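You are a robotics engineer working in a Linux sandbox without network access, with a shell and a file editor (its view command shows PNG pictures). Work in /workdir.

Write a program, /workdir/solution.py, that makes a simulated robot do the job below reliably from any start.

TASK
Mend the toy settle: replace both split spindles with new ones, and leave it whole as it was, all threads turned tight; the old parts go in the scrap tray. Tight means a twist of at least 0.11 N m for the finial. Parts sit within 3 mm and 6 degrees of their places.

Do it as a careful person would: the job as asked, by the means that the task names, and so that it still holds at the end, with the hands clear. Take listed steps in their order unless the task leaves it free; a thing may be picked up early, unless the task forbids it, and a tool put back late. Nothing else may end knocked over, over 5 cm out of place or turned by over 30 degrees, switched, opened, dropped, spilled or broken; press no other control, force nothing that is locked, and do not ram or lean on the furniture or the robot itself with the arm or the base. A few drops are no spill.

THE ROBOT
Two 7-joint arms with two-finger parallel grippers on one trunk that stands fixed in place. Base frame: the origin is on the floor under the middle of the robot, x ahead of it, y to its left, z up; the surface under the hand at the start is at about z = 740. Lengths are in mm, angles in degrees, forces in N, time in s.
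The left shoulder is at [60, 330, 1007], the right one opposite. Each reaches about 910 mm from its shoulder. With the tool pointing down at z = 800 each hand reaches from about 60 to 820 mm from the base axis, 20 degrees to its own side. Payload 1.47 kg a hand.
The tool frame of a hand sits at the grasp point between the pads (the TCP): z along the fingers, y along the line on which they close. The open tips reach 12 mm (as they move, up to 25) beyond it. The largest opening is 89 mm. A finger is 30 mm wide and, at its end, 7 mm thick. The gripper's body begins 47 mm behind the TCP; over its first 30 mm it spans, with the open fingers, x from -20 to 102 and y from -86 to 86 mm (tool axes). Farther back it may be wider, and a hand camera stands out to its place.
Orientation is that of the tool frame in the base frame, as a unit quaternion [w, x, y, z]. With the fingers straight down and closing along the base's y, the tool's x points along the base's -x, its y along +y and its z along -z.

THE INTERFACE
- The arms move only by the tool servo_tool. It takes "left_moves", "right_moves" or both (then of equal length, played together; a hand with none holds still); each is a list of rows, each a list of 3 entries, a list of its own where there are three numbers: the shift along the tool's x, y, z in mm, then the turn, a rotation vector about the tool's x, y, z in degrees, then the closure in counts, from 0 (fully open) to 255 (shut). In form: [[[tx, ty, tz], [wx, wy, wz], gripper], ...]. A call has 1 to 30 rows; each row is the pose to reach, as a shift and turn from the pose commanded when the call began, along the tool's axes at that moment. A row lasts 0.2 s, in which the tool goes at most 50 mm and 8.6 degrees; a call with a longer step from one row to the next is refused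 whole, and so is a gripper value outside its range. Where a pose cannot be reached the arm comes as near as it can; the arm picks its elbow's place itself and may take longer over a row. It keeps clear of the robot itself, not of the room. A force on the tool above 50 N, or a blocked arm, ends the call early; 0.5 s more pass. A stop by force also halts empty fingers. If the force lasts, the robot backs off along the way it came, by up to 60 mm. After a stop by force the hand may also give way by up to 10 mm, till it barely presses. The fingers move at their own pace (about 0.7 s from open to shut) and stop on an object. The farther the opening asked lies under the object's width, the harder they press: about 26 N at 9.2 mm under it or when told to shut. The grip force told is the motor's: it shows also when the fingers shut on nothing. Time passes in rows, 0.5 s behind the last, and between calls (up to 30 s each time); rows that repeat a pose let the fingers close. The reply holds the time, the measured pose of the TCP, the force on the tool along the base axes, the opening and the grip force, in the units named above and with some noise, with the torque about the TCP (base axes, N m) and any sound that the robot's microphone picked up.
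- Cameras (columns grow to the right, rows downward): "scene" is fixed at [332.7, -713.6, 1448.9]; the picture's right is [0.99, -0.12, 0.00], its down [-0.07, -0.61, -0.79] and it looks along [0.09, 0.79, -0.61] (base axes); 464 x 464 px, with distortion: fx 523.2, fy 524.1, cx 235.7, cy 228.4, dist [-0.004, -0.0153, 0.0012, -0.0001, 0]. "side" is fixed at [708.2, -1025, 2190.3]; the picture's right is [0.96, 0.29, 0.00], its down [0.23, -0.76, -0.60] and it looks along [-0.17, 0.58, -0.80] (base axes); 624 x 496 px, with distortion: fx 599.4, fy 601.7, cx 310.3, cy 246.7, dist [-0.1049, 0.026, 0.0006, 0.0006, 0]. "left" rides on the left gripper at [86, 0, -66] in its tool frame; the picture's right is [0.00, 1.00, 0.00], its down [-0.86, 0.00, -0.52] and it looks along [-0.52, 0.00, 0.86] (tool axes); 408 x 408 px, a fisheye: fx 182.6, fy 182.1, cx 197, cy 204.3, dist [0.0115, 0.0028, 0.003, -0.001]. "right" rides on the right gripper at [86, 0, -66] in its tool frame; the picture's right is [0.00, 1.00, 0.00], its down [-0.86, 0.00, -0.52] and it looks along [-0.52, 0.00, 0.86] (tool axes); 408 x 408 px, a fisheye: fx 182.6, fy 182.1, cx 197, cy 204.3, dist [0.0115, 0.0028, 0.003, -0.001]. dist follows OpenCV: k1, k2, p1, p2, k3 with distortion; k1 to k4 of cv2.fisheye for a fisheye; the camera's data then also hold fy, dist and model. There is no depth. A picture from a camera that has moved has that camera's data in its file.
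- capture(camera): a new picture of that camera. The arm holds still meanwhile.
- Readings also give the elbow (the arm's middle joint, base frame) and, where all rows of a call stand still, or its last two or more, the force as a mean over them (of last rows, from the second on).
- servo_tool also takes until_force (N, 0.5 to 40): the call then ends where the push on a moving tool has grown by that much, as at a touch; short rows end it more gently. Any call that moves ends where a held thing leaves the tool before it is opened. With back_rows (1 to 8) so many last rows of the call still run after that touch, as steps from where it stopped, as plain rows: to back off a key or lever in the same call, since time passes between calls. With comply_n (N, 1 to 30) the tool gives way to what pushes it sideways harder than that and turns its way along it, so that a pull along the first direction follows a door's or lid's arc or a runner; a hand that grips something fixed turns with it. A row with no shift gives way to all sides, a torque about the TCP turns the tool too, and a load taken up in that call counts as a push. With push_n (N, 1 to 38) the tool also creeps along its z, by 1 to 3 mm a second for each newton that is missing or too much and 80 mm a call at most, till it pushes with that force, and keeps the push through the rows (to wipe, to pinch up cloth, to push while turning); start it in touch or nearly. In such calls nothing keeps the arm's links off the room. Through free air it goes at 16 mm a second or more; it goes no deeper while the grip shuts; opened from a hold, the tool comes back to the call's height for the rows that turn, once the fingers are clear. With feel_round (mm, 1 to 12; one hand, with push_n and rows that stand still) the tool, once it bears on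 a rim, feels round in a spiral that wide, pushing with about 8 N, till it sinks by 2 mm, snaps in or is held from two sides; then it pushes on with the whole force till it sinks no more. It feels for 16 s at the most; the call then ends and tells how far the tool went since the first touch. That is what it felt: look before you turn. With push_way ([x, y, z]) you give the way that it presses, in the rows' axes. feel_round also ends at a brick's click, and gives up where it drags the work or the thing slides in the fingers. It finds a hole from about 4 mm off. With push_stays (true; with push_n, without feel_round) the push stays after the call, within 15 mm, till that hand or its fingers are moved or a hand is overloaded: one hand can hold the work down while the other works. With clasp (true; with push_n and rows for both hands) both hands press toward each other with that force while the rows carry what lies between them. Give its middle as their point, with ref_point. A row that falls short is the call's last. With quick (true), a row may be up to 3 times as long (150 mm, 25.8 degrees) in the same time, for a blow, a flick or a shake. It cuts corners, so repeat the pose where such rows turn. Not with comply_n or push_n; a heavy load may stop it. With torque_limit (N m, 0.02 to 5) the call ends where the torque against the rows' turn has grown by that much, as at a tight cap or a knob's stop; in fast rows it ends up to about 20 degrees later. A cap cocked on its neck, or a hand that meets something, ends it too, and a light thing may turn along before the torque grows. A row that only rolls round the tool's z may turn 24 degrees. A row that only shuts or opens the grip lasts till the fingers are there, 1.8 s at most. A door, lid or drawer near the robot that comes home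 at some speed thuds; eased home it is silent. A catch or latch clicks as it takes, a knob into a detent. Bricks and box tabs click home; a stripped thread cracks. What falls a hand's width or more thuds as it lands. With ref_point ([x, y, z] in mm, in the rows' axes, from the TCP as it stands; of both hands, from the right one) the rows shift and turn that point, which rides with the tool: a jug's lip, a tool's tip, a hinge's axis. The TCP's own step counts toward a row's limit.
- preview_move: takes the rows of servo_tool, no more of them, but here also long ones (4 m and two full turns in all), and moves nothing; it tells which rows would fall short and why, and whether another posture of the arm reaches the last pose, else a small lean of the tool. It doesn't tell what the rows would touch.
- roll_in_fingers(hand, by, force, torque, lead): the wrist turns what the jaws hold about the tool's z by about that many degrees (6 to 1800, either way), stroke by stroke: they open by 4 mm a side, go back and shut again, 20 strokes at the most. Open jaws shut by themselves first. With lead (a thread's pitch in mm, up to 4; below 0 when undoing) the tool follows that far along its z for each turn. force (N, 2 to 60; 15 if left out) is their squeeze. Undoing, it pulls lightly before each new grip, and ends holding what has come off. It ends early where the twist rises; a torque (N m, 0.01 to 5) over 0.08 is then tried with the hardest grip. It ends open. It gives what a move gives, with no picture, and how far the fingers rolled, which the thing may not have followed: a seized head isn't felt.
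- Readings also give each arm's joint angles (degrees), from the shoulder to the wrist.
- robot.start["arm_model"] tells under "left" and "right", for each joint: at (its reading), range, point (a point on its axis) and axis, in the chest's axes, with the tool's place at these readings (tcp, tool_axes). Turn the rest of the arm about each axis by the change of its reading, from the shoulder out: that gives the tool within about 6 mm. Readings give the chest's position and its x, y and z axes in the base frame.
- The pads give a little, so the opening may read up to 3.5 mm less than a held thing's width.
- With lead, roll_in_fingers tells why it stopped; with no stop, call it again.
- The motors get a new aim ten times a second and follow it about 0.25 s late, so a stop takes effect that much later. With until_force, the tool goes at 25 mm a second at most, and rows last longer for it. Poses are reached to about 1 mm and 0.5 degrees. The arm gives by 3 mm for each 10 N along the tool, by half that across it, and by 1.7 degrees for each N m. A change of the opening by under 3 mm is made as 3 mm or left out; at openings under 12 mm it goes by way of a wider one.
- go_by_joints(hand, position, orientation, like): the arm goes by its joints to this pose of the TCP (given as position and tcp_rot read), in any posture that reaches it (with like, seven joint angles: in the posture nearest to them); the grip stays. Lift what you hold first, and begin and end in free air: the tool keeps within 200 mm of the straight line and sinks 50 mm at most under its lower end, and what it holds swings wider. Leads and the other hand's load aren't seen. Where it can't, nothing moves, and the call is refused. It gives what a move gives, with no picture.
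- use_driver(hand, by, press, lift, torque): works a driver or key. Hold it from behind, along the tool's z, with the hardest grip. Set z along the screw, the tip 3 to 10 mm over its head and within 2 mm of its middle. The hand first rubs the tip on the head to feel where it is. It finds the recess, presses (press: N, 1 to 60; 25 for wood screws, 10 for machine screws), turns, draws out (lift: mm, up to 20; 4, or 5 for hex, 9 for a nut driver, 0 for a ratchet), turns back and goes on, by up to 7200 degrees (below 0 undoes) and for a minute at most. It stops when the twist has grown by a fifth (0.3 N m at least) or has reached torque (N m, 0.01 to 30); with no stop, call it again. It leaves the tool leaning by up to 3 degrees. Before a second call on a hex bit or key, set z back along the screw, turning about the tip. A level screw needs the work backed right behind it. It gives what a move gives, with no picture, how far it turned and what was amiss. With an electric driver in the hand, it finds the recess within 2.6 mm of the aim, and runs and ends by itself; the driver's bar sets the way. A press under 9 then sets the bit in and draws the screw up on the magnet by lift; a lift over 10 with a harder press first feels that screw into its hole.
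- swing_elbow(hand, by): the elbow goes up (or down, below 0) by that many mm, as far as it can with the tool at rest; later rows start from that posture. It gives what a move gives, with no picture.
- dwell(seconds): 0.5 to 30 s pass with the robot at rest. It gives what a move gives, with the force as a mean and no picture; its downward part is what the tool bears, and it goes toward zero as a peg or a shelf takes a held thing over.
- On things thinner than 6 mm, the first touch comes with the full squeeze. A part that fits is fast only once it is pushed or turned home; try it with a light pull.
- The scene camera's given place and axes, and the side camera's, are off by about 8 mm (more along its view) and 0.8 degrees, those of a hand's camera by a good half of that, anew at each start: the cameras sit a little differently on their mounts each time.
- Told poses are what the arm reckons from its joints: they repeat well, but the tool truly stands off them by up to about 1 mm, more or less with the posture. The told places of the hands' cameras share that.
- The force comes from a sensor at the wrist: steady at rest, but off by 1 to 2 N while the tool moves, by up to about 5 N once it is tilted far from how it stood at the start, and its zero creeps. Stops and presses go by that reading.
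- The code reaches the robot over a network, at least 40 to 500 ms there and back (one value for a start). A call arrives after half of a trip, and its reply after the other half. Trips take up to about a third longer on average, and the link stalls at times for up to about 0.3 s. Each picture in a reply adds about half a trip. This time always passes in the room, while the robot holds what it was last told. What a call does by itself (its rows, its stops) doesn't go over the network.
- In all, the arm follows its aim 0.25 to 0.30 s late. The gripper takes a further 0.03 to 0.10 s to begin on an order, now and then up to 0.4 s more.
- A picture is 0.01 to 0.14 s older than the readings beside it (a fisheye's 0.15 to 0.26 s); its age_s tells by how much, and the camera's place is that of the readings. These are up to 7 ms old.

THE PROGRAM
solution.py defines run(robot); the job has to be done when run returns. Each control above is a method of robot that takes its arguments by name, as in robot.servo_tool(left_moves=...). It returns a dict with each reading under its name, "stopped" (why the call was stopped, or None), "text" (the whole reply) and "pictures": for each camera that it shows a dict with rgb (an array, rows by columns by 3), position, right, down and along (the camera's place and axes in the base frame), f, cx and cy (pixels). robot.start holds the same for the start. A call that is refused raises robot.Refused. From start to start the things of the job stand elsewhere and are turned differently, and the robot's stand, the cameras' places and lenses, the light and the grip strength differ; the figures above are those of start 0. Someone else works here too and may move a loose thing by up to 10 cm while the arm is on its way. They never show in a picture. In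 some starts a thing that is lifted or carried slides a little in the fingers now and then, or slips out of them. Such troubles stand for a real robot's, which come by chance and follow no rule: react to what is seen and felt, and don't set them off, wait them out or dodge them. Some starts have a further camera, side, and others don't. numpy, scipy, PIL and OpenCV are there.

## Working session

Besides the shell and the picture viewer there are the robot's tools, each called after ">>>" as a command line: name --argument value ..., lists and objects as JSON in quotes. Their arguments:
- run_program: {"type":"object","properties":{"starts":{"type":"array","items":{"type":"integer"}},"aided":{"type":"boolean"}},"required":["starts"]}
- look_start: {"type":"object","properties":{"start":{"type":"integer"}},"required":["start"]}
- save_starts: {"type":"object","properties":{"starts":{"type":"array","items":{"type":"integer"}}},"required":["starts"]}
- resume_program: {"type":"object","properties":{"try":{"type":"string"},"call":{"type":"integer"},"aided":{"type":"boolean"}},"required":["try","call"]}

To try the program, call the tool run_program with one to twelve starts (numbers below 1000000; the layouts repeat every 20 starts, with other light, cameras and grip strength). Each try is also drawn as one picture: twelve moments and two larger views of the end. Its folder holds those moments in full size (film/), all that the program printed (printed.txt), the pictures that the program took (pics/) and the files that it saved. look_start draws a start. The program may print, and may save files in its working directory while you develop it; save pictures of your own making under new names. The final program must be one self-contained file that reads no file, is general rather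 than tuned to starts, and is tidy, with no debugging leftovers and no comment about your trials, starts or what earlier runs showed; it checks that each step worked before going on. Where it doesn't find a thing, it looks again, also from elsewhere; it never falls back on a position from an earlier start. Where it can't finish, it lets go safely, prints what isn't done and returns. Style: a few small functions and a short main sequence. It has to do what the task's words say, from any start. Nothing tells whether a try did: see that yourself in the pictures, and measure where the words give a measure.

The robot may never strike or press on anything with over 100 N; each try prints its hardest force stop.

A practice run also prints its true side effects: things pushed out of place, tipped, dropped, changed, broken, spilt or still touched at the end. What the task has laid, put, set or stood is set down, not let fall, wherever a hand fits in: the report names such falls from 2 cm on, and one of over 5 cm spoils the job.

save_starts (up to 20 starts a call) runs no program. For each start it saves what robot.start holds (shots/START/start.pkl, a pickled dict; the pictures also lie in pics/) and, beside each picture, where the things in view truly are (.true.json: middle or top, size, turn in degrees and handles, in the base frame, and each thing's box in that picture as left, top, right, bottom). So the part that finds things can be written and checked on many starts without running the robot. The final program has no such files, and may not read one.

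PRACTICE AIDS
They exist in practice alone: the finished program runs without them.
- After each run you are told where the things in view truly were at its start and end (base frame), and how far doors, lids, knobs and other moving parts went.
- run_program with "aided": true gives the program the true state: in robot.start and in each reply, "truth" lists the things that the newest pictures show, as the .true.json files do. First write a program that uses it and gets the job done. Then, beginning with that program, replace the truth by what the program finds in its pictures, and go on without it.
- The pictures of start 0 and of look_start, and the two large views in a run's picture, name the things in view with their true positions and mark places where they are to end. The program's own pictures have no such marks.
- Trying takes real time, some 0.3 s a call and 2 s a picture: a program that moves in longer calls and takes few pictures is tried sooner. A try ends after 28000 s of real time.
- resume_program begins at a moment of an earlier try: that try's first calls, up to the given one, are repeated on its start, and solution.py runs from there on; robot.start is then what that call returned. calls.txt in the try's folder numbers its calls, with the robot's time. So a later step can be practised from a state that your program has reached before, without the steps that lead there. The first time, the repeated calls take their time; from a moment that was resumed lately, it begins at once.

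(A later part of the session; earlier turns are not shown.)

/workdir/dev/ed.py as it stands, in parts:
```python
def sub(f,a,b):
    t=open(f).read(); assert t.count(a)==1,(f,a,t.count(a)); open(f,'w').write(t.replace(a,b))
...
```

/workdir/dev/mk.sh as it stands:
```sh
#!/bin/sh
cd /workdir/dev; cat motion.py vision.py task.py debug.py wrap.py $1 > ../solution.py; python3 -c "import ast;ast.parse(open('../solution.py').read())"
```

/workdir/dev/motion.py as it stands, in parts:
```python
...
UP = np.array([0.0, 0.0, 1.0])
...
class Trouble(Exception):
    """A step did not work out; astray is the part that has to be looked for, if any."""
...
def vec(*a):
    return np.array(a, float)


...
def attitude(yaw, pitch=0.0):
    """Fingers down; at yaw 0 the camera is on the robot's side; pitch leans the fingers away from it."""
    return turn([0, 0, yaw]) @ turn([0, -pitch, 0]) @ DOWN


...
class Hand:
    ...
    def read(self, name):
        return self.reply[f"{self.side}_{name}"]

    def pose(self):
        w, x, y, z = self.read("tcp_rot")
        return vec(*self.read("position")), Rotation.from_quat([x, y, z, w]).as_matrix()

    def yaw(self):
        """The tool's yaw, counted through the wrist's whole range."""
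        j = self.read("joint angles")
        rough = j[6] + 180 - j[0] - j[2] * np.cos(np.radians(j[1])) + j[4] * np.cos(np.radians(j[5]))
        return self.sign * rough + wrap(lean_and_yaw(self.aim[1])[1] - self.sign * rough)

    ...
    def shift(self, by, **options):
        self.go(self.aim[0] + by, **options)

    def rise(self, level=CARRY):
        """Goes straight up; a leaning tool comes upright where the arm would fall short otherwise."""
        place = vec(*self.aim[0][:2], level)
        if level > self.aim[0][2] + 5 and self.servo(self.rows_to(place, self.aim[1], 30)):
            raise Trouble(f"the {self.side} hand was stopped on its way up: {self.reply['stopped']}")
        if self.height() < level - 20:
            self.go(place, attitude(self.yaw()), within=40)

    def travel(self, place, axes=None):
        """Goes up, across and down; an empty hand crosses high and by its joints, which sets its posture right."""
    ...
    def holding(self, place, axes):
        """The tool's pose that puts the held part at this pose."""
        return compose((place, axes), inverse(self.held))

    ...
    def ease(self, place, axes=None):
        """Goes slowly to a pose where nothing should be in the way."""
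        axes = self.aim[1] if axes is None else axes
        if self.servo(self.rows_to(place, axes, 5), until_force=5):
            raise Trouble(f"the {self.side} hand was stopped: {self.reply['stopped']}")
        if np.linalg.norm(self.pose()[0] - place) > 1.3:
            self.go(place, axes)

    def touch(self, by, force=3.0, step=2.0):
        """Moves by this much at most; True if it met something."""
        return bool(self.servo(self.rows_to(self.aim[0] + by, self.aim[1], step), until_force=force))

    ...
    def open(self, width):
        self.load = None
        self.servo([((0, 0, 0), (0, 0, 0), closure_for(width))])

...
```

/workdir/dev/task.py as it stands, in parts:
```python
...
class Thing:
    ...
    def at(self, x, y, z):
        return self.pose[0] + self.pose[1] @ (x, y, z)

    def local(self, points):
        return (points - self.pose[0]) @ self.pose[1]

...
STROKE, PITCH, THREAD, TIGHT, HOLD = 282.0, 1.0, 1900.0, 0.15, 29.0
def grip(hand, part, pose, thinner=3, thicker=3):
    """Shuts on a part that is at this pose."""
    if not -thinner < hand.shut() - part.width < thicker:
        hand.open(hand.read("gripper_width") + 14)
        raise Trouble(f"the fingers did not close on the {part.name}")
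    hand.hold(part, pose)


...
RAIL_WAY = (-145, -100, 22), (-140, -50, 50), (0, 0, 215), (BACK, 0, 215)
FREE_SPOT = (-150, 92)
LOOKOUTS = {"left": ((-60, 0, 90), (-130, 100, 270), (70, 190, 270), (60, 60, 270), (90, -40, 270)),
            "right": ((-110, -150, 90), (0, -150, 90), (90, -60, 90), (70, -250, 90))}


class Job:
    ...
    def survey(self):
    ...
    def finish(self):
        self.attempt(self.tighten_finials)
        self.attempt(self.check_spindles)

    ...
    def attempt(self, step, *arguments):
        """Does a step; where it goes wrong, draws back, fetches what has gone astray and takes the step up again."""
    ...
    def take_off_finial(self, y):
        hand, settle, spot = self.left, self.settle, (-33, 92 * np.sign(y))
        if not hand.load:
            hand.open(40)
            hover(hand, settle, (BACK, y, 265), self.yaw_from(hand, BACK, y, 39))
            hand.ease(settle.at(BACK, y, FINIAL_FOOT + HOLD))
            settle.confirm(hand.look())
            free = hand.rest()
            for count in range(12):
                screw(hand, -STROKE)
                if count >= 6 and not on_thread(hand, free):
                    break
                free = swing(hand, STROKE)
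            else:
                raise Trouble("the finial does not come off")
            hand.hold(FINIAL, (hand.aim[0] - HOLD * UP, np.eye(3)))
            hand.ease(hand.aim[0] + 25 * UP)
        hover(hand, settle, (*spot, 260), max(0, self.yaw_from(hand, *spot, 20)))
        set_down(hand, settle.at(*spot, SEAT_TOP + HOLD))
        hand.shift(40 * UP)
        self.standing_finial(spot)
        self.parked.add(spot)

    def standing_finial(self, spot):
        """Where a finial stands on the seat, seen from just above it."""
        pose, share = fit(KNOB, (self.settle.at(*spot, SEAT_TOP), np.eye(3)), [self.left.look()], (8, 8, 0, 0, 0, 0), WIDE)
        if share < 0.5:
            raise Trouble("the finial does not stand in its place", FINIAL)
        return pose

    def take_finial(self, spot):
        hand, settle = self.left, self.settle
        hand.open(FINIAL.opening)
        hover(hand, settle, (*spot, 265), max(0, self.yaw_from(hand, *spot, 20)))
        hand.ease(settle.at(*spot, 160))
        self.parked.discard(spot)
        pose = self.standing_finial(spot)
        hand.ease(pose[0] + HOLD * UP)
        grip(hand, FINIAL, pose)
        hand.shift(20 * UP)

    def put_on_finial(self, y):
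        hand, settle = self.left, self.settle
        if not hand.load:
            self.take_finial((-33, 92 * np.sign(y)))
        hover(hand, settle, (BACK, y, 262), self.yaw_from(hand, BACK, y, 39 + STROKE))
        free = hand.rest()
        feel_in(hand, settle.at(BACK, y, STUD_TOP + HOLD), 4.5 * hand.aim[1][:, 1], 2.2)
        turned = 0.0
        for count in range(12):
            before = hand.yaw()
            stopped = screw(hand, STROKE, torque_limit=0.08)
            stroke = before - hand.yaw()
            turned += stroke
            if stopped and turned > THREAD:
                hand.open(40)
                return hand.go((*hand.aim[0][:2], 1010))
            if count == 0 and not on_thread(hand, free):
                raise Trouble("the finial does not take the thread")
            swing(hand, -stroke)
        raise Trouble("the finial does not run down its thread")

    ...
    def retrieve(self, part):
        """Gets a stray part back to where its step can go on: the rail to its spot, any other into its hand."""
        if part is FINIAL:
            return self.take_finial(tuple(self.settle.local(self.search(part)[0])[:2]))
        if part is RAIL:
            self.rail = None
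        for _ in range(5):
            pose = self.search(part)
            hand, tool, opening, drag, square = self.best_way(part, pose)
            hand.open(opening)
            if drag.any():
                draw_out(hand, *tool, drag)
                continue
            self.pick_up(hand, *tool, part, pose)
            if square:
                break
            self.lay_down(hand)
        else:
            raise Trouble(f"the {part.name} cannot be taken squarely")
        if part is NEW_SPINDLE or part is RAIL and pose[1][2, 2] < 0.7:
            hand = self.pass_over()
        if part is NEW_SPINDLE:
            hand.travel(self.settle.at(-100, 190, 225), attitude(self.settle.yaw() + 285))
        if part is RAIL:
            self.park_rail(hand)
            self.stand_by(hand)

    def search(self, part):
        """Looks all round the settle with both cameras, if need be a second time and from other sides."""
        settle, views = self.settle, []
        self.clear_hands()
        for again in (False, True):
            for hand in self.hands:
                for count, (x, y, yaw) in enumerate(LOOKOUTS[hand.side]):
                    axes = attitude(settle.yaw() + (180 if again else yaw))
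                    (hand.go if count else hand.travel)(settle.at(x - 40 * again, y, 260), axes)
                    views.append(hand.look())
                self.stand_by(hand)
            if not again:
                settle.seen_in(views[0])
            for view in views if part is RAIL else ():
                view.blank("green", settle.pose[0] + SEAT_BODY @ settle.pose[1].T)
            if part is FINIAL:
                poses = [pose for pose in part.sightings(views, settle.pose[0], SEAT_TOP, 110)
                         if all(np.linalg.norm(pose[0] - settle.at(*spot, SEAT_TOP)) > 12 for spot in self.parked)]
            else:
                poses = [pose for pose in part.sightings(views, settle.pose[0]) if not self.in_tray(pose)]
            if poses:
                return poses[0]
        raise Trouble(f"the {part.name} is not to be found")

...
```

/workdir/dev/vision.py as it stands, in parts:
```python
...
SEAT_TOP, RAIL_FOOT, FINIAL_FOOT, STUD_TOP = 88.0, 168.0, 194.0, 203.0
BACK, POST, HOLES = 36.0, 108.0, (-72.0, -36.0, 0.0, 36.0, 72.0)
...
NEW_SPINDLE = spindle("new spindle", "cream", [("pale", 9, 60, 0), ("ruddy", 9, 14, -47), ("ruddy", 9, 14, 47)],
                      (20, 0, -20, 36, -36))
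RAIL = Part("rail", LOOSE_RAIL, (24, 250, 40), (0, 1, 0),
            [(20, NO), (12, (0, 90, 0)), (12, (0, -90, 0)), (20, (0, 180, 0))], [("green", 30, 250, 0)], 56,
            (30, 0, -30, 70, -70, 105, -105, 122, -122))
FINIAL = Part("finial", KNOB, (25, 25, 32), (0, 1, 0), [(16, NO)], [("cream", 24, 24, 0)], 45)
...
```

```bash
cd /workdir/dev; cp task.py task_v6.py; cp vision.py vision_v6.py; cp motion.py motion_v6.py; cat > ed1.py <<'EOF'
exec(open('ed.py').read())
sub('task.py','''FREE_SPOT = (-150, 92)
''','''FREE_SPOT = (-150, 92)
FINIAL_SPOTS = {-POST: (-33, -92), POST: (-33, 92)}
TOO_FAR_BACK = -27
''')
sub('task.py','''self.left, self.settle, (-33, 92 * np.sign(y))''','''self.left, self.settle, FINIAL_SPOTS[y]''')
sub('task.py','''self.take_finial((-33, 92 * np.sign(y)))''','''self.take_finial(FINIAL_SPOTS[y])''')
sub('task.py','''        pose = self.standing_finial(spot)
        hand.ease(pose[0] + HOLD * UP)
''','''        pose = self.standing_finial(spot)
        if settle.local(pose[0])[0] > TOO_FAR_BACK + 2:
            raise Trouble("the finial stands too near the back", FINIAL)
        hand.ease(pose[0] + HOLD * UP)
''')
sub('task.py','''            return self.take_finial(tuple(self.settle.local(self.search(part)[0])[:2]))
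''','''            return self.take_finial(self.bring_forward(self.search(part)))
''')
sub('task.py','''            if square:
                break
''','''            upturned = part is RAIL and pose[1][2, 2] < 0.7
            if square or part is RAIL and not upturned:
                break
''')
sub('task.py','''if part is NEW_SPINDLE or part is RAIL and pose[1][2, 2] < 0.7:''','''if part is NEW_SPINDLE or upturned:''')
sub('task.py','''    def search(self, part):
''','''    def bring_forward(self, pose):
        """Returns a finial's spot on the seat; if the rail hinders a grip from above, it is first moved aslant."""
        hand, settle = self.left, self.settle
        x, y, _ = settle.local(pose[0])
        if x > TOO_FAR_BACK:
            x, axes = FINIAL_SPOTS[POST][0], attitude(settle.yaw(), 35)
            place = pose[0] + 21 * UP + axes @ (5, 0, -16)
            hand.open(38)
            hand.travel(place - 60 * axes[:, 2], axes)
            hand.ease(place)
            grip(hand, FINIAL, pose)
            hand.ease(hand.aim[0] + 6 * UP)
            hand.ease(*hand.holding(settle.at(x, y, SEAT_TOP + 6), pose[1]))
            hand.touch(-15 * UP, step=1)
            hand.open(38)
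            hand.shift(60 * UP)
        return x, y

    def search(self, part):
''')
EOF
python3 ed1.py; cat ed.py inject.py x5.py x6.py; grep -n "finial" ../runs/028_start11/log.txt | grep -v servo | tail -12; cat ../runs/028_start11/printed.txt | tail -30
```

```text
def sub(f,a,b):
    t=open(f).read(); assert t.count(a)==1,(f,a,t.count(a)); open(f,'w').write(t.replace(a,b))
def between(f,a,b,new):
    t=open(f).read(); i=t.index(a); j=t.index(b,i); open(f,'w').write(t[:i]+new+t[j:])

# dev only: lets go of a carried part at a chosen length of its way
_servo=Hand.servo
PLAN={'way':None,'gone':0.0}
def _servo2(self,rows,**options):
    if not self.load or PLAN['way'] is None or options: return _servo(self,rows,**options)
    lengths=[PLAN['gone']+np.linalg.norm(r[0]) for r in rows]
    k=[i for i,l in enumerate(lengths) if l>PLAN['way']]
    if not k:
        PLAN['gone']=lengths[-1]; return _servo(self,rows,**options)
    k=k[0]; wide=closure_for(self.width+7); PLAN['way']=None
    rows=[(r[0],r[1],SHUT if i<k else wide) for i,r in enumerate(rows[:k+2])]
    rows.append(rows[-1]); part=self.load; self.load=None
    _servo(self,rows); _G[0].log.write('### DROP at %s\n'%np.round(self.pose()[0]))
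    self.shut()
    raise Trouble(f"the {part.name} slipped out of the {self.side} hand (injected)",part)
Hand.servo=_servo2
def arm(way): PLAN.update(way=way,gone=0.0)
CALLS,SECS=900,1700
def _run(robot):
    rng=np.random.default_rng(int(abs(robot.start['left_position'][0]*977+robot.start['right_position'][1]*131)))
    job=Job(robot); L,R=job.hands; settle=job.settle
    way=rng.uniform(115,190) if rng.random()<0.7 else rng.uniform(190,260)
    print('way',way)
    try:
        job.survey()
        job.attempt(job.loosen_finials)
        for y in (-POST, POST): job.attempt(job.take_off_finial, y)
        arm(way)
        job.attempt(job.take_off_rail)
        arm(None)
        job.attempt(job.put_on_rail)
        job.inspect(); print('DONE',[(t['centre'],t['yaw'],t['tilt']) for t in robot.truth if t['name'] in('crest rail','toy settle seat')])
    except (Trouble,robot.Refused) as why: print('FAILED',why)
CALLS,SECS=1300,2400
_run0=_run
def _run(robot):
    rng=np.random.default_rng(int(abs(robot.start['left_position'][0]*977+robot.start['right_position'][1]*131)))
    way=rng.uniform(115,190) if rng.random()<0.7 else rng.uniform(190,260)
    todo={'take_off_rail':(0,way)} if 130<way<185 else {'fit_spindle':(rng.integers(2),rng.uniform(250,520))}
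    print(todo)
    for name,(skip,way) in todo.items():
        def patch(name=name,skip=skip,way=way,old=getattr(Job,name),count=[0]):
            def step(self,*a):
                count[0]+=1
                if count[0]==skip+1: arm(way)
                try: return old(self,*a)
                finally: arm(None)
            setattr(Job,name,step)
        patch()
    _run0(robot)
1218:735 capture left snap_127_take_finial.hover.find
1224:738 capture left snap_128_retrieve.take_finial.standing_finial
1225:      fit standing_finial KNOB [395.1, 230.3, 828.0] [-0.0, 0.0, -0.0] 0.96
1227:!!! TROUBLE the left hand was stopped: stopped in row 9 (left hand): the force on the tool changed by as much as was asked; the commanded pose now lies on the row's line, as far along as the tool got in retrieve.take_finial.ease
1289:787 capture left snap_138_take_finial.hover.find
1295:790 capture left snap_139_retrieve.take_finial.standing_finial
1296:      fit standing_finial KNOB [395.1, 230.3, 828.0] [-0.0, 0.0, -0.0] 0.97
1298:!!! TROUBLE the left hand was stopped: stopped in row 9 (left hand): the force on the tool changed by as much as was asked; the commanded pose now lies on the row's line, as far along as the tool got in retrieve.take_finial.ease
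1359:838 capture left snap_149_take_finial.hover.find
1365:841 capture left snap_150_retrieve.take_finial.standing_finial
1366:      fit standing_finial KNOB [395.4, 230.3, 828.0] [-0.0, -0.0, -0.0] 0.95
1368:!!! TROUBLE the left hand was stopped: stopped in row 9 (left hand): the force on the tool changed by as much as was asked; the commanded pose now lies on the row's line, as far along as the tool got in retrieve.take_finial.ease
{'take_off_rail': (0, 132.18429911268387)}
   (trouble t=362.1 call 171: the rail slipped out of the left hand (injected) in step.take_off_rail.go)
the rail slipped out of the left hand (injected)
   seen rail [-231.   16.    6.] yaw -1 slope 1 up 0.80 [-1.3 -1.   0.9]
   grip right True [ 0. 30. 18.] lean [-0. -0.  0.] yaw -90 call 214
   (trouble t=472.4 call 221: the right hand was stopped: stopped in row 5 (right hand): the force on the tool changed by as much as was asked; the commanded pose now lies on the row's line, as far along as the tool got in retrieve.pick_up.ease)
the right hand was stopped: stopped in row 5 (right hand): the force on the tool changed by as much as was asked; the commanded pose now lies on the row's line, as far along as the tool got
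   seen rail [-149.   60.   20.] yaw -1 slope 0 up 1.00 [-0.6 -0.3  0. ]
   grip right True [ 0. 30. 18.] lean [-0.  0.  0.] yaw -90 call 269
   (trouble t=994.2 call 482: the finial does not stand in its place in put_on_finial.take_finial.standing_finial)
the finial does not stand in its place
   (trouble t=1085.2 call 533: the left hand was stopped: stopped in row 9 (left hand): the force on the tool changed by as much as was asked; the commanded pose now lies on the row's line, as far along as the tool got in retrieve.take_finial.ease)
the left hand was stopped: stopped in row 9 (left hand): the force on the tool changed by as much as was asked; the commanded pose now lies on the row's line, as far along as the tool got
   (trouble t=1175.4 call 584: the left hand was stopped: stopped in row 9 (left hand): the force on the tool changed by as much as was asked; the commanded pose now lies on the row's line, as far along as the tool got in retrieve.take_finial.ease)
the left hand was stopped: stopped in row 9 (left hand): the force on the tool changed by as much as was asked; the commanded pose now lies on the row's line, as far along as the tool got
   (trouble t=1266.1 call 635: the left hand was stopped: stopped in row 9 (left hand): the force on the tool changed by as much as was asked; the commanded pose now lies on the row's line, as far along as the tool got in retrieve.take_finial.ease)
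the left hand was stopped: stopped in row 9 (left hand): the force on the tool changed by as much as was asked; the commanded pose now lies on the row's line, as far along as the tool got
   (trouble t=1359.2 call 687: the left hand was stopped: stopped in row 9 (left hand): the force on the tool changed by as much as was asked; the commanded pose now lies on the row's line, as far along as the tool got in retrieve.take_finial.ease)
the left hand was stopped: stopped in row 9 (left hand): the force on the tool changed by as much as was asked; the commanded pose now lies on the row's line, as far along as the tool got
   (trouble t=1451.0 call 739: the left hand was stopped: stopped in row 9 (left hand): the force on the tool changed by as much as was asked; the commanded pose now lies on the row's line, as far along as the tool got in retrieve.take_finial.ease)
the left hand was stopped: stopped in row 9 (left hand): the force on the tool changed by as much as was asked; the commanded pose now lies on the row's line, as far along as the tool got
   (trouble t=1543.4 call 791: the left hand was stopped: stopped in row 9 (left hand): the force on the tool changed by as much as was asked; the commanded pose now lies on the row's line, as far along as the tool got in retrieve.take_finial.ease)
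the left hand was stopped: stopped in row 9 (left hand): the force on the tool changed by as much as was asked; the commanded pose now lies on the row's line, as far along as the tool got
   (trouble t=1636.0 call 842: the left hand was stopped: stopped in row 9 (left hand): the force on the tool changed by as much as was asked; the commanded pose now lies on the row's line, as far along as the tool got in retrieve.take_finial.ease)
the left hand was stopped: stopped in row 9 (left hand): the force on the tool changed by as much as was asked; the commanded pose now lies on the row's line, as far along as the tool got
Stopped: the left hand was stopped: stopped in row 9 (left hand): the force on the tool changed by as much as was asked; the commanded pose now lies on the row's line, as far along as the tool got. Not done: putting the rail and the finials back, tightening the finials.
t 1646.7 calls 848 real 1654
```

```bash
cd /workdir/dev; cat > x7.py <<'EOF'

CALLS,SECS=700,1500
def _run(robot):
    rng=np.random.default_rng(int(abs(robot.start['left_position'][0]*977+robot.start['right_position'][1]*131)))
    job=Job(robot); L,R=job.hands; settle=job.settle
    y=(-POST,POST)[rng.integers(2)]; to=(rng.uniform(-24,12),np.sign(y)*rng.uniform(70,108))
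    print('to',to)
    try:
        job.survey()
        job.attempt(job.loosen_finials)
        job.attempt(job.take_off_finial, y)
        hand=L; pose=job.standing_finial(FINIAL_SPOTS[y]); hand.shift(100*UP)
        axes=attitude(settle.yaw(),35); place = pose[0] + 21 * UP + axes @ (5, 0, -16)
        hand.open(38); hand.travel(place - 60 * axes[:, 2], axes); hand.ease(place); grip(hand, FINIAL, pose)
        hand.ease(hand.aim[0] + 6 * UP); hand.ease(*hand.holding(settle.at(*to, SEAT_TOP + 6), pose[1]))
        hand.touch(-15 * UP, step=1); hand.open(38); hand.shift(-60*axes[:,2]); hand.rise()
        print('moved',robot._n,[(settle.local(vec(*t['centre'])).round(0),t['tilt']) for t in robot.truth if t['name']=='finial'])
        job.attempt(job.put_on_finial,y)
        job.finish(); print('DONE',[(t['centre'],t['yaw'],t['tilt']) for t in robot.truth if t['name'] in('finial',)])
    except (Trouble,robot.Refused) as why: print('FAILED',why)
EOF
sh mk.sh x7.py
```

```text
(no output)
```

>>> run_program --starts '[0,5,11,12,17,19]' --aided true

```text
start 0: the program ran to its end; ended at 518 s after 331 calls; force stops 0; side effects: none; picture: runs/029_start0/film.png
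truly, at the start (base frame, mm): toy settle seat middle [410.0, 40.0, 841.0], turned -90.0 degrees; cream spindle middle [446.0, 112.0, 867.0], turned -90.0 degrees; cream spindle middle [490.0, 295.0, 805.0], turned -90.0 degrees; cream spindle middle [446.0, 40.0, 867.0], turned -90.0 degrees; cream spindle middle [446.0, 4.0, 867.0], turned -90.0 degrees; cream spindle middle [490.0, 245.0, 805.0], turned -90.0 degrees; crest rail middle [446.0, 40.0, 928.0], turned -90.0 degrees; finial middle [446.0, 148.0, 950.0], turned -90.0 degrees; finial middle [446.0, -68.0, 950.0], turned -90.0 degrees; split spindle middle [446.0, 76.0, 867.0], turned -90.0 degrees; split spindle middle [446.0, -32.0, 867.0], turned -90.0 degrees; scrap top [517.0, -221.0, 745.0], turned -75.0 degrees; stubby wax brush middle [315.0, -300.0, 783.0], turned -90.0 degrees; spindle block middle [490.0, 270.0, 753.0], turned -90.0 degrees; scrap tray middle [517.0, -221.0, 755.0], turned -75.0 degrees
truly, at the end (base frame, mm): toy settle seat middle [411.0, 40.0, 841.0], turned -91.0 degrees; cream spindle middle [448.0, 111.0, 867.0], turned -91.0 degrees; cream spindle middle [490.0, 295.0, 805.0], turned -90.0 degrees; cream spindle middle [447.0, 39.0, 867.0], turned -91.0 degrees; cream spindle middle [447.0, 3.0, 867.0], turned -91.0 degrees; cream spindle middle [490.0, 245.0, 805.0], turned -90.0 degrees; crest rail middle [447.0, 39.0, 928.0], turned -91.0 degrees; finial middle [448.0, 148.0, 950.0], turned -111.0 degrees; finial middle [446.0, -68.0, 950.0], turned 21.0 degrees; split spindle middle [448.0, 75.0, 867.0], turned -91.0 degrees; split spindle middle [446.0, -32.0, 867.0], turned -91.0 degrees; scrap top [517.0, -221.0, 745.0], turned -75.0 degrees; stubby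 wax brush middle [315.0, -300.0, 783.0], turned -90.0 degrees; brown wax pot middle [355.0, -360.0, 766.0], turned -90.0 degrees; white wax pot middle [355.0, -440.0, 766.0], turned -90.0 degrees; yellow wax pot middle [355.0, -520.0, 766.0], turned -90.0 degrees
to (-8.103673700273964, np.float64(-83.7204563775016))
moved 130 [(array([ 33., 108., 210.]), 0), (array([-11., -82., 104.]), 0)]
   (trouble t=223.5 call 138: the finial does not stand in its place in put_on_finial.take_finial.standing_finial)
the finial does not stand in its place
   (trouble t=480.6 call 289: not all spindles are seen to be sound in finish.attempt.check_spindles)
not all spindles are seen to be sound
   (trouble t=486.1 call 295: not all spindles are seen to be sound in finish.attempt.check_spindles)
not all spindles are seen to be sound
   (trouble t=491.4 call 301: not all spindles are seen to be sound in finish.attempt.check_spindles)
not all spindles are seen to be sound
   (trouble t=496.6 call 307: not all spindles are seen to be sound in finish.attempt.check_spindles)
not all spindles are seen to be sound
   (trouble t=501.8 call 313: not all spindles are seen to be sound in finish.attempt.check_spindles)
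not all spindles are seen to be sound
   (trouble t=507.1 call 319: not all spindles are seen to be sound in finish.attempt.check_spindles)
not all spindles are seen to be sound
   (trouble t=512.4 call 325: not all spindles are seen to be sound in finish.attempt.check_spindles)
not all spindles are seen to be sound
   (trouble t=517.7 call 331: not all spindles are seen to be sound in finish.attempt.check_spindles)
not all spindles are seen to be sound
FAILED not all spindles are seen to be sound
t 517.7 calls 331 real 545

start 5: the program ran to its end; ended at 491 s after 330 calls; force stops 0; side effects: none; picture: runs/029_start5/film.png
truly, at the start (base frame, mm): toy settle seat middle [410.0, 40.0, 841.0], turned -90.0 degrees; cream spindle middle [446.0, 112.0, 867.0], turned -90.0 degrees; cream spindle middle [528.0, 280.0, 805.0], turned -93.0 degrees; cream spindle middle [446.0, 40.0, 867.0], turned -90.0 degrees; cream spindle middle [446.0, 4.0, 867.0], turned -90.0 degrees; cream spindle middle [525.0, 230.0, 805.0], turned -93.0 degrees; crest rail middle [446.0, 40.0, 928.0], turned -90.0 degrees; finial middle [446.0, 148.0, 950.0], turned -90.0 degrees; finial middle [446.0, -68.0, 950.0], turned -90.0 degrees; split spindle middle [446.0, 76.0, 867.0], turned -90.0 degrees; split spindle middle [446.0, -32.0, 867.0], turned -90.0 degrees; scrap top [491.0, -232.0, 745.0], turned -88.0 degrees; spindle block middle [527.0, 255.0, 753.0], turned -93.0 degrees; stubby wax brush middle [315.0, -300.0, 783.0], turned -90.0 degrees
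truly, at the end (base frame, mm): toy settle seat middle [410.0, 41.0, 841.0], turned -90.0 degrees; cream spindle middle [446.0, 113.0, 867.0], turned -90.0 degrees; cream spindle middle [528.0, 280.0, 805.0], turned -93.0 degrees; cream spindle middle [446.0, 41.0, 867.0], turned -90.0 degrees; cream spindle middle [445.0, 5.0, 867.0], turned -90.0 degrees; cream spindle middle [525.0, 230.0, 805.0], turned -93.0 degrees; crest rail middle [445.0, 41.0, 928.0], turned -90.0 degrees; finial middle [447.0, 149.0, 950.0], turned 29.0 degrees; finial middle [445.0, -67.0, 950.0], turned -110.0 degrees; split spindle middle [446.0, 77.0, 867.0], turned -90.0 degrees; split spindle middle [445.0, -31.0, 867.0], turned -90.0 degrees; scrap top [491.0, -232.0, 745.0], turned -88.0 degrees; stubby wax brush middle [315.0, -300.0, 783.0], turned -90.0 degrees; brown wax pot middle [355.0, -360.0, 766.0], turned -90.0 degrees; white wax pot middle [355.0, -440.0, 766.0], turned -90.0 degrees; yellow wax pot middle [355.0, -520.0, 766.0], turned -90.0 degrees
to (7.553304786155845, np.float64(96.23196461893926))
moved 130 [(array([  6.,  96., 104.]), 0), (array([  37., -108.,  210.]), 0)]
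   (trouble t=212.1 call 138: the finial does not stand in its place in put_on_finial.take_finial.standing_finial)
the finial does not stand in its place
   (trouble t=457.3 call 288: not all spindles are seen to be sound in finish.attempt.check_spindles)
not all spindles are seen to be sound
   (trouble t=462.2 call 294: not all spindles are seen to be sound in finish.attempt.check_spindles)
not all spindles are seen to be sound
   (trouble t=467.1 call 300: not all spindles are seen to be sound in finish.attempt.check_spindles)
not all spindles are seen to be sound
   (trouble t=471.9 call 306: not all spindles are seen to be sound in finish.attempt.check_spindles)
not all spindles are seen to be sound
   (trouble t=476.7 call 312: not all spindles are seen to be sound in finish.attempt.check_spindles)
not all spindles are seen to be sound
   (trouble t=481.6 call 318: not all spindles are seen to be sound in finish.attempt.check_spindles)
not all spindles are seen to be sound
   (trouble t=486.4 call 324: not all spindles are seen to be sound in finish.attempt.check_spindles)
not all spindles are seen to be sound
   (trouble t=491.3 call 330: not all spindles are seen to be sound in finish.attempt.check_spindles)
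not all spindles are seen to be sound
FAILED not all spindles are seen to be sound
t 491.3 calls 330 real 510

start 11: the program ran to its end; ended at 668 s after 358 calls; force stops 0; side effects: none; picture: runs/029_start11/film.png
truly, at the start (base frame, mm): toy settle seat middle [410.0, 140.0, 841.0], turned -90.0 degrees; cream spindle middle [446.0, 212.0, 867.0], turned -90.0 degrees; cream spindle middle [502.0, 401.0, 805.0], turned -96.0 degrees; cream spindle middle [446.0, 140.0, 867.0], turned -90.0 degrees; cream spindle middle [446.0, 104.0, 867.0], turned -90.0 degrees; cream spindle middle [497.0, 351.0, 805.0], turned -96.0 degrees; crest rail middle [446.0, 140.0, 928.0], turned -90.0 degrees; finial middle [446.0, 248.0, 950.0], turned -90.0 degrees; finial middle [446.0, 32.0, 950.0], turned -90.0 degrees; split spindle middle [446.0, 176.0, 867.0], turned -90.0 degrees; split spindle middle [446.0, 68.0, 867.0], turned -90.0 degrees; scrap top [565.0, -113.0, 745.0], turned -89.0 degrees
truly, at the end (base frame, mm): toy settle seat middle [411.0, 140.0, 841.0], turned -91.0 degrees; cream spindle middle [448.0, 211.0, 867.0], turned -91.0 degrees; cream spindle middle [502.0, 401.0, 805.0], turned -96.0 degrees; cream spindle middle [447.0, 140.0, 867.0], turned -91.0 degrees; cream spindle middle [446.0, 104.0, 867.0], turned -91.0 degrees; cream spindle middle [497.0, 351.0, 805.0], turned -96.0 degrees; crest rail middle [447.0, 140.0, 928.0], turned -91.0 degrees; finial middle [448.0, 247.0, 950.0], turned 25.0 degrees; finial middle [446.0, 31.0, 950.0], turned -118.0 degrees; split spindle middle [447.0, 176.0, 867.0], turned -91.0 degrees; split spindle middle [446.0, 68.0, 867.0], turned -91.0 degrees; scrap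 top [565.0, -113.0, 745.0], turned -89.0 degrees; stubby wax brush middle [315.0, -200.0, 783.0], turned -90.0 degrees; brown wax pot middle [355.0, -260.0, 766.0], turned -90.0 degrees; white wax pot middle [355.0, -340.0, 766.0], turned -90.0 degrees; yellow wax pot middle [355.0, -420.0, 766.0], turned -90.0 degrees
to (-15.751536425911738, np.float64(75.74101187867078))
moved 130 [(array([-17.,  77., 104.]), 0), (array([  37., -107.,  210.]), 0)]
   (trouble t=269.4 call 138: the finial stands too near the back in attempt.put_on_finial.take_finial)
the finial stands too near the back
   (trouble t=550.3 call 275: the finial does not get tight in attempt.tighten_finials.tighten)
the finial does not get tight
   (trouble t=616.5 call 316: not all spindles are seen to be sound in finish.attempt.check_spindles)
not all spindles are seen to be sound
   (trouble t=623.7 call 322: not all spindles are seen to be sound in finish.attempt.check_spindles)
not all spindles are seen to be sound
   (trouble t=631.1 call 328: not all spindles are seen to be sound in finish.attempt.check_spindles)
not all spindles are seen to be sound
   (trouble t=638.4 call 334: not all spindles are seen to be sound in finish.attempt.check_spindles)
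not all spindles are seen to be sound
   (trouble t=645.6 call 340: not all spindles are seen to be sound in finish.attempt.check_spindles)
not all spindles are seen to be sound
   (trouble t=652.8 call 346: not all spindles are seen to be sound in finish.attempt.check_spindles)
not all spindles are seen to be sound
   (trouble t=660.2 call 352: not all spindles are seen to be sound in finish.attempt.check_spindles)
not all spindles are seen to be sound
   (trouble t=667.4 call 358: not all spindles are seen to be sound in finish.attempt.check_spindles)
not all spindles are seen to be sound
FAILED not all spindles are seen to be sound
t 667.4 calls 358 real 680

start 12: the program ran to its end; ended at 590 s after 347 calls; force stops 0; side effects: none; picture: runs/029_start12/film.png
truly, at the start (base frame, mm): toy settle seat middle [410.0, 40.0, 841.0], turned -90.0 degrees; cream spindle middle [446.0, 112.0, 867.0], turned -90.0 degrees; cream spindle middle [509.0, 296.0, 805.0], turned -95.0 degrees; cream spindle middle [446.0, 40.0, 867.0], turned -90.0 degrees; cream spindle middle [446.0, 4.0, 867.0], turned -90.0 degrees; cream spindle middle [505.0, 247.0, 805.0], turned -95.0 degrees; crest rail middle [446.0, 40.0, 928.0], turned -90.0 degrees; finial middle [446.0, 148.0, 950.0], turned -90.0 degrees; finial middle [446.0, -68.0, 950.0], turned -90.0 degrees; split spindle middle [446.0, 76.0, 867.0], turned -90.0 degrees; split spindle middle [446.0, -32.0, 867.0], turned -90.0 degrees; scrap top [519.0, -217.0, 745.0], turned -68.0 degrees; stubby wax brush middle [315.0, -300.0, 783.0], turned -90.0 degrees; spindle block middle [507.0, 272.0, 753.0], turned -95.0 degrees; brown wax pot middle [355.0, -360.0, 766.0], turned -90.0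 degrees; scrap tray middle [519.0, -217.0, 755.0], turned -68.0 degrees
truly, at the end (base frame, mm): toy settle seat middle [411.0, 42.0, 841.0], turned -89.0 degrees; cream spindle middle [446.0, 114.0, 867.0], turned -89.0 degrees; cream spindle middle [509.0, 296.0, 805.0], turned -95.0 degrees; cream spindle middle [447.0, 42.0, 867.0], turned -89.0 degrees; cream spindle middle [448.0, 6.0, 867.0], turned -89.0 degrees; cream spindle middle [505.0, 247.0, 805.0], turned -95.0 degrees; crest rail middle [447.0, 43.0, 928.0], turned -89.0 degrees; finial middle [446.0, 150.0, 950.0], turned 22.0 degrees; finial middle [449.0, -66.0, 950.0], turned -110.0 degrees; split spindle middle [446.0, 78.0, 867.0], turned -89.0 degrees; split spindle middle [448.0, -30.0, 867.0], turned -89.0 degrees; scrap top [519.0, -217.0, 745.0], turned -68.0 degrees; stubby wax brush middle [315.0, -300.0, 783.0], turned -90.0 degrees; brown wax pot middle [355.0, -360.0, 766.0], turned -90.0 degrees; white wax pot middle [355.0, -440.0, 766.0], turned -90.0 degrees; yellow wax pot middle [355.0, -520.0, 766.0], turned -90.0 degrees
to (-13.599438670751882, np.float64(81.65324031273761))
moved 130 [(array([-15.,  80., 104.]), 0), (array([  37., -108.,  210.]), 0)]
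   (trouble t=244.3 call 138: the finial stands too near the back in attempt.put_on_finial.take_finial)
the finial stands too near the back
   (trouble t=546.7 call 305: not all spindles are seen to be sound in finish.attempt.check_spindles)
not all spindles are seen to be sound
   (trouble t=552.9 call 311: not all spindles are seen to be sound in finish.attempt.check_spindles)
not all spindles are seen to be sound
   (trouble t=558.9 call 317: not all spindles are seen to be sound in finish.attempt.check_spindles)
not all spindles are seen to be sound
   (trouble t=565.0 call 323: not all spindles are seen to be sound in finish.attempt.check_spindles)
not all spindles are seen to be sound
   (trouble t=571.1 call 329: not all spindles are seen to be sound in finish.attempt.check_spindles)
not all spindles are seen to be sound
   (trouble t=577.2 call 335: not all spindles are seen to be sound in finish.attempt.check_spindles)
not all spindles are seen to be sound
   (trouble t=583.2 call 341: not all spindles are seen to be sound in finish.attempt.check_spindles)
not all spindles are seen to be sound
   (trouble t=589.3 call 347: not all spindles are seen to be sound in finish.attempt.check_spindles)
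not all spindles are seen to be sound
FAILED not all spindles are seen to be sound
t 589.3 calls 347 real 600

start 17: the program ran to its end; ended at 561 s after 323 calls; force stops 0; side effects: none; picture: runs/029_start17/film.png
truly, at the start (base frame, mm): toy settle seat middle [460.0, 140.0, 841.0], turned -90.0 degrees; cream spindle middle [496.0, 212.0, 867.0], turned -90.0 degrees; cream spindle middle [540.0, 395.0, 805.0], turned -90.0 degrees; cream spindle middle [496.0, 140.0, 867.0], turned -90.0 degrees; cream spindle middle [496.0, 104.0, 867.0], turned -90.0 degrees; cream spindle middle [540.0, 345.0, 805.0], turned -90.0 degrees; crest rail middle [496.0, 140.0, 928.0], turned -90.0 degrees; finial middle [496.0, 248.0, 950.0], turned -90.0 degrees; finial middle [496.0, 32.0, 950.0], turned -90.0 degrees; split spindle middle [496.0, 176.0, 867.0], turned -90.0 degrees; split spindle middle [496.0, 68.0, 867.0], turned -90.0 degrees; scrap top [606.0, -134.0, 745.0], turned -55.0 degrees; stubby wax brush middle [365.0, -200.0, 783.0], turned -90.0 degrees; brown wax pot middle [405.0, -260.0, 766.0], turned -90.0 degrees; wax pot lid middle [320.0, -260.0, 746.0], turned -90.0 degrees; white wax pot middle [405.0, -340.0, 766.0], turned -90.0 degrees
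truly, at the end (base frame, mm): toy settle seat middle [460.0, 141.0, 841.0], turned -91.0 degrees; cream spindle middle [497.0, 212.0, 867.0], turned -91.0 degrees; cream spindle middle [540.0, 395.0, 805.0], turned -90.0 degrees; cream spindle middle [496.0, 140.0, 867.0], turned -91.0 degrees; cream spindle middle [495.0, 105.0, 867.0], turned -91.0 degrees; cream spindle middle [540.0, 345.0, 805.0], turned -90.0 degrees; crest rail middle [496.0, 140.0, 928.0], turned -91.0 degrees; finial middle [498.0, 249.0, 950.0], turned -111.0 degrees; finial middle [494.0, 33.0, 950.0], turned 29.0 degrees; split spindle middle [497.0, 176.0, 867.0], turned -91.0 degrees; split spindle middle [495.0, 69.0, 867.0], turned -91.0 degrees; scrap top [606.0, -134.0, 745.0], turned -55.0 degrees; stubby wax brush middle [365.0, -200.0, 783.0], turned -90.0 degrees; brown wax pot middle [405.0, -260.0, 766.0], turned -90.0 degrees; white wax pot middle [405.0, -340.0, 766.0], turned -90.0 degrees; yellow wax pot middle [405.0, -420.0, 766.0], turned -90.0 degrees
to (3.1588793249217915, np.float64(-87.36153422080228))
moved 130 [(array([ 36., 108., 210.]), 0), (array([  2., -87., 104.]), 0)]
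   (trouble t=246.2 call 138: the finial does not stand in its place in put_on_finial.take_finial.standing_finial)
the finial does not stand in its place
   (trouble t=515.7 call 281: not all spindles are seen to be sound in finish.attempt.check_spindles)
not all spindles are seen to be sound
   (trouble t=522.0 call 287: not all spindles are seen to be sound in finish.attempt.check_spindles)
not all spindles are seen to be sound
   (trouble t=528.3 call 293: not all spindles are seen to be sound in finish.attempt.check_spindles)
not all spindles are seen to be sound
   (trouble t=534.7 call 299: not all spindles are seen to be sound in finish.attempt.check_spindles)
not all spindles are seen to be sound
   (trouble t=541.1 call 305: not all spindles are seen to be sound in finish.attempt.check_spindles)
not all spindles are seen to be sound
   (trouble t=547.5 call 311: not all spindles are seen to be sound in finish.attempt.check_spindles)
not all spindles are seen to be sound
   (trouble t=553.8 call 317: not all spindles are seen to be sound in finish.attempt.check_spindles)
not all spindles are seen to be sound
   (trouble t=560.3 call 323: not all spindles are seen to be sound in finish.attempt.check_spindles)
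not all spindles are seen to be sound
FAILED not all spindles are seen to be sound
t 560.3 calls 323 real 571

start 19: the program ran to its end; ended at 519 s after 360 calls; force stops 0; side effects: none; picture: runs/029_start19/film.png
truly, at the start (base frame, mm): toy settle seat middle [410.0, 40.0, 841.0], turned -90.0 degrees; cream spindle middle [446.0, 112.0, 867.0], turned -90.0 degrees; cream spindle middle [515.0, 293.0, 805.0], turned -83.0 degrees; cream spindle middle [446.0, 40.0, 867.0], turned -90.0 degrees; cream spindle middle [446.0, 4.0, 867.0], turned -90.0 degrees; cream spindle middle [522.0, 243.0, 805.0], turned -83.0 degrees; crest rail middle [446.0, 40.0, 928.0], turned -90.0 degrees; finial middle [446.0, 148.0, 950.0], turned -90.0 degrees; finial middle [446.0, -68.0, 950.0], turned -90.0 degrees; split spindle middle [446.0, 76.0, 867.0], turned -90.0 degrees; split spindle middle [446.0, -32.0, 867.0], turned -90.0 degrees; scrap top [495.0, -228.0, 745.0], turned -84.0 degrees; stubby wax brush middle [315.0, -300.0, 783.0], turned -90.0 degrees; spindle block middle [519.0, 268.0, 753.0], turned -83.0 degrees
truly, at the end (base frame, mm): toy settle seat middle [411.0, 40.0, 841.0], turned -90.0 degrees; cream spindle middle [447.0, 112.0, 867.0], turned -90.0 degrees; cream spindle middle [515.0, 293.0, 805.0], turned -83.0 degrees; cream spindle middle [447.0, 40.0, 867.0], turned -90.0 degrees; cream spindle middle [447.0, 4.0, 867.0], turned -90.0 degrees; cream spindle middle [522.0, 243.0, 805.0], turned -83.0 degrees; crest rail middle [447.0, 40.0, 928.0], turned -90.0 degrees; finial middle [447.0, 148.0, 950.0], turned 11.0 degrees; finial middle [447.0, -68.0, 950.0], turned -110.0 degrees; split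 spindle middle [447.0, 76.0, 867.0], turned -90.0 degrees; split spindle middle [447.0, -32.0, 867.0], turned -90.0 degrees; scrap top [495.0, -228.0, 745.0], turned -84.0 degrees; stubby wax brush middle [315.0, -300.0, 783.0], turned -90.0 degrees; brown wax pot middle [355.0, -360.0, 766.0], turned -90.0 degrees; white wax pot middle [355.0, -440.0, 766.0], turned -90.0 degrees; yellow wax pot middle [355.0, -520.0, 766.0], turned -90.0 degrees
to (-1.7323379620501456, np.float64(91.29408929015875))
moved 129 [(array([ -4.,  91., 104.]), 0), (array([  35., -108.,  210.]), 0)]
   (trouble t=213.3 call 137: the finial does not stand in its place in put_on_finial.take_finial.standing_finial)
the finial does not stand in its place
   (trouble t=435.5 call 277: the finial does not get tight in attempt.tighten_finials.tighten)
the finial does not get tight
   (trouble t=485.5 call 318: not all spindles are seen to be sound in finish.attempt.check_spindles)
not all spindles are seen to be sound
   (trouble t=490.1 call 324: not all spindles are seen to be sound in finish.attempt.check_spindles)
not all spindles are seen to be sound
   (trouble t=494.8 call 330: not all spindles are seen to be sound in finish.attempt.check_spindles)
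not all spindles are seen to be sound
   (trouble t=499.5 call 336: not all spindles are seen to be sound in finish.attempt.check_spindles)
not all spindles are seen to be sound
   (trouble t=504.2 call 342: not all spindles are seen to be sound in finish.attempt.check_spindles)
not all spindles are seen to be sound
   (trouble t=508.8 call 348: not all spindles are seen to be sound in finish.attempt.check_spindles)
not all spindles are seen to be sound
   (trouble t=513.9 call 354: not all spindles are seen to be sound in finish.attempt.check_spindles)
not all spindles are seen to be sound
   (trouble t=518.6 call 360: not all spindles are seen to be sound in finish.attempt.check_spindles)
not all spindles are seen to be sound
FAILED not all spindles are seen to be sound
t 518.6 calls 360 real 550
```

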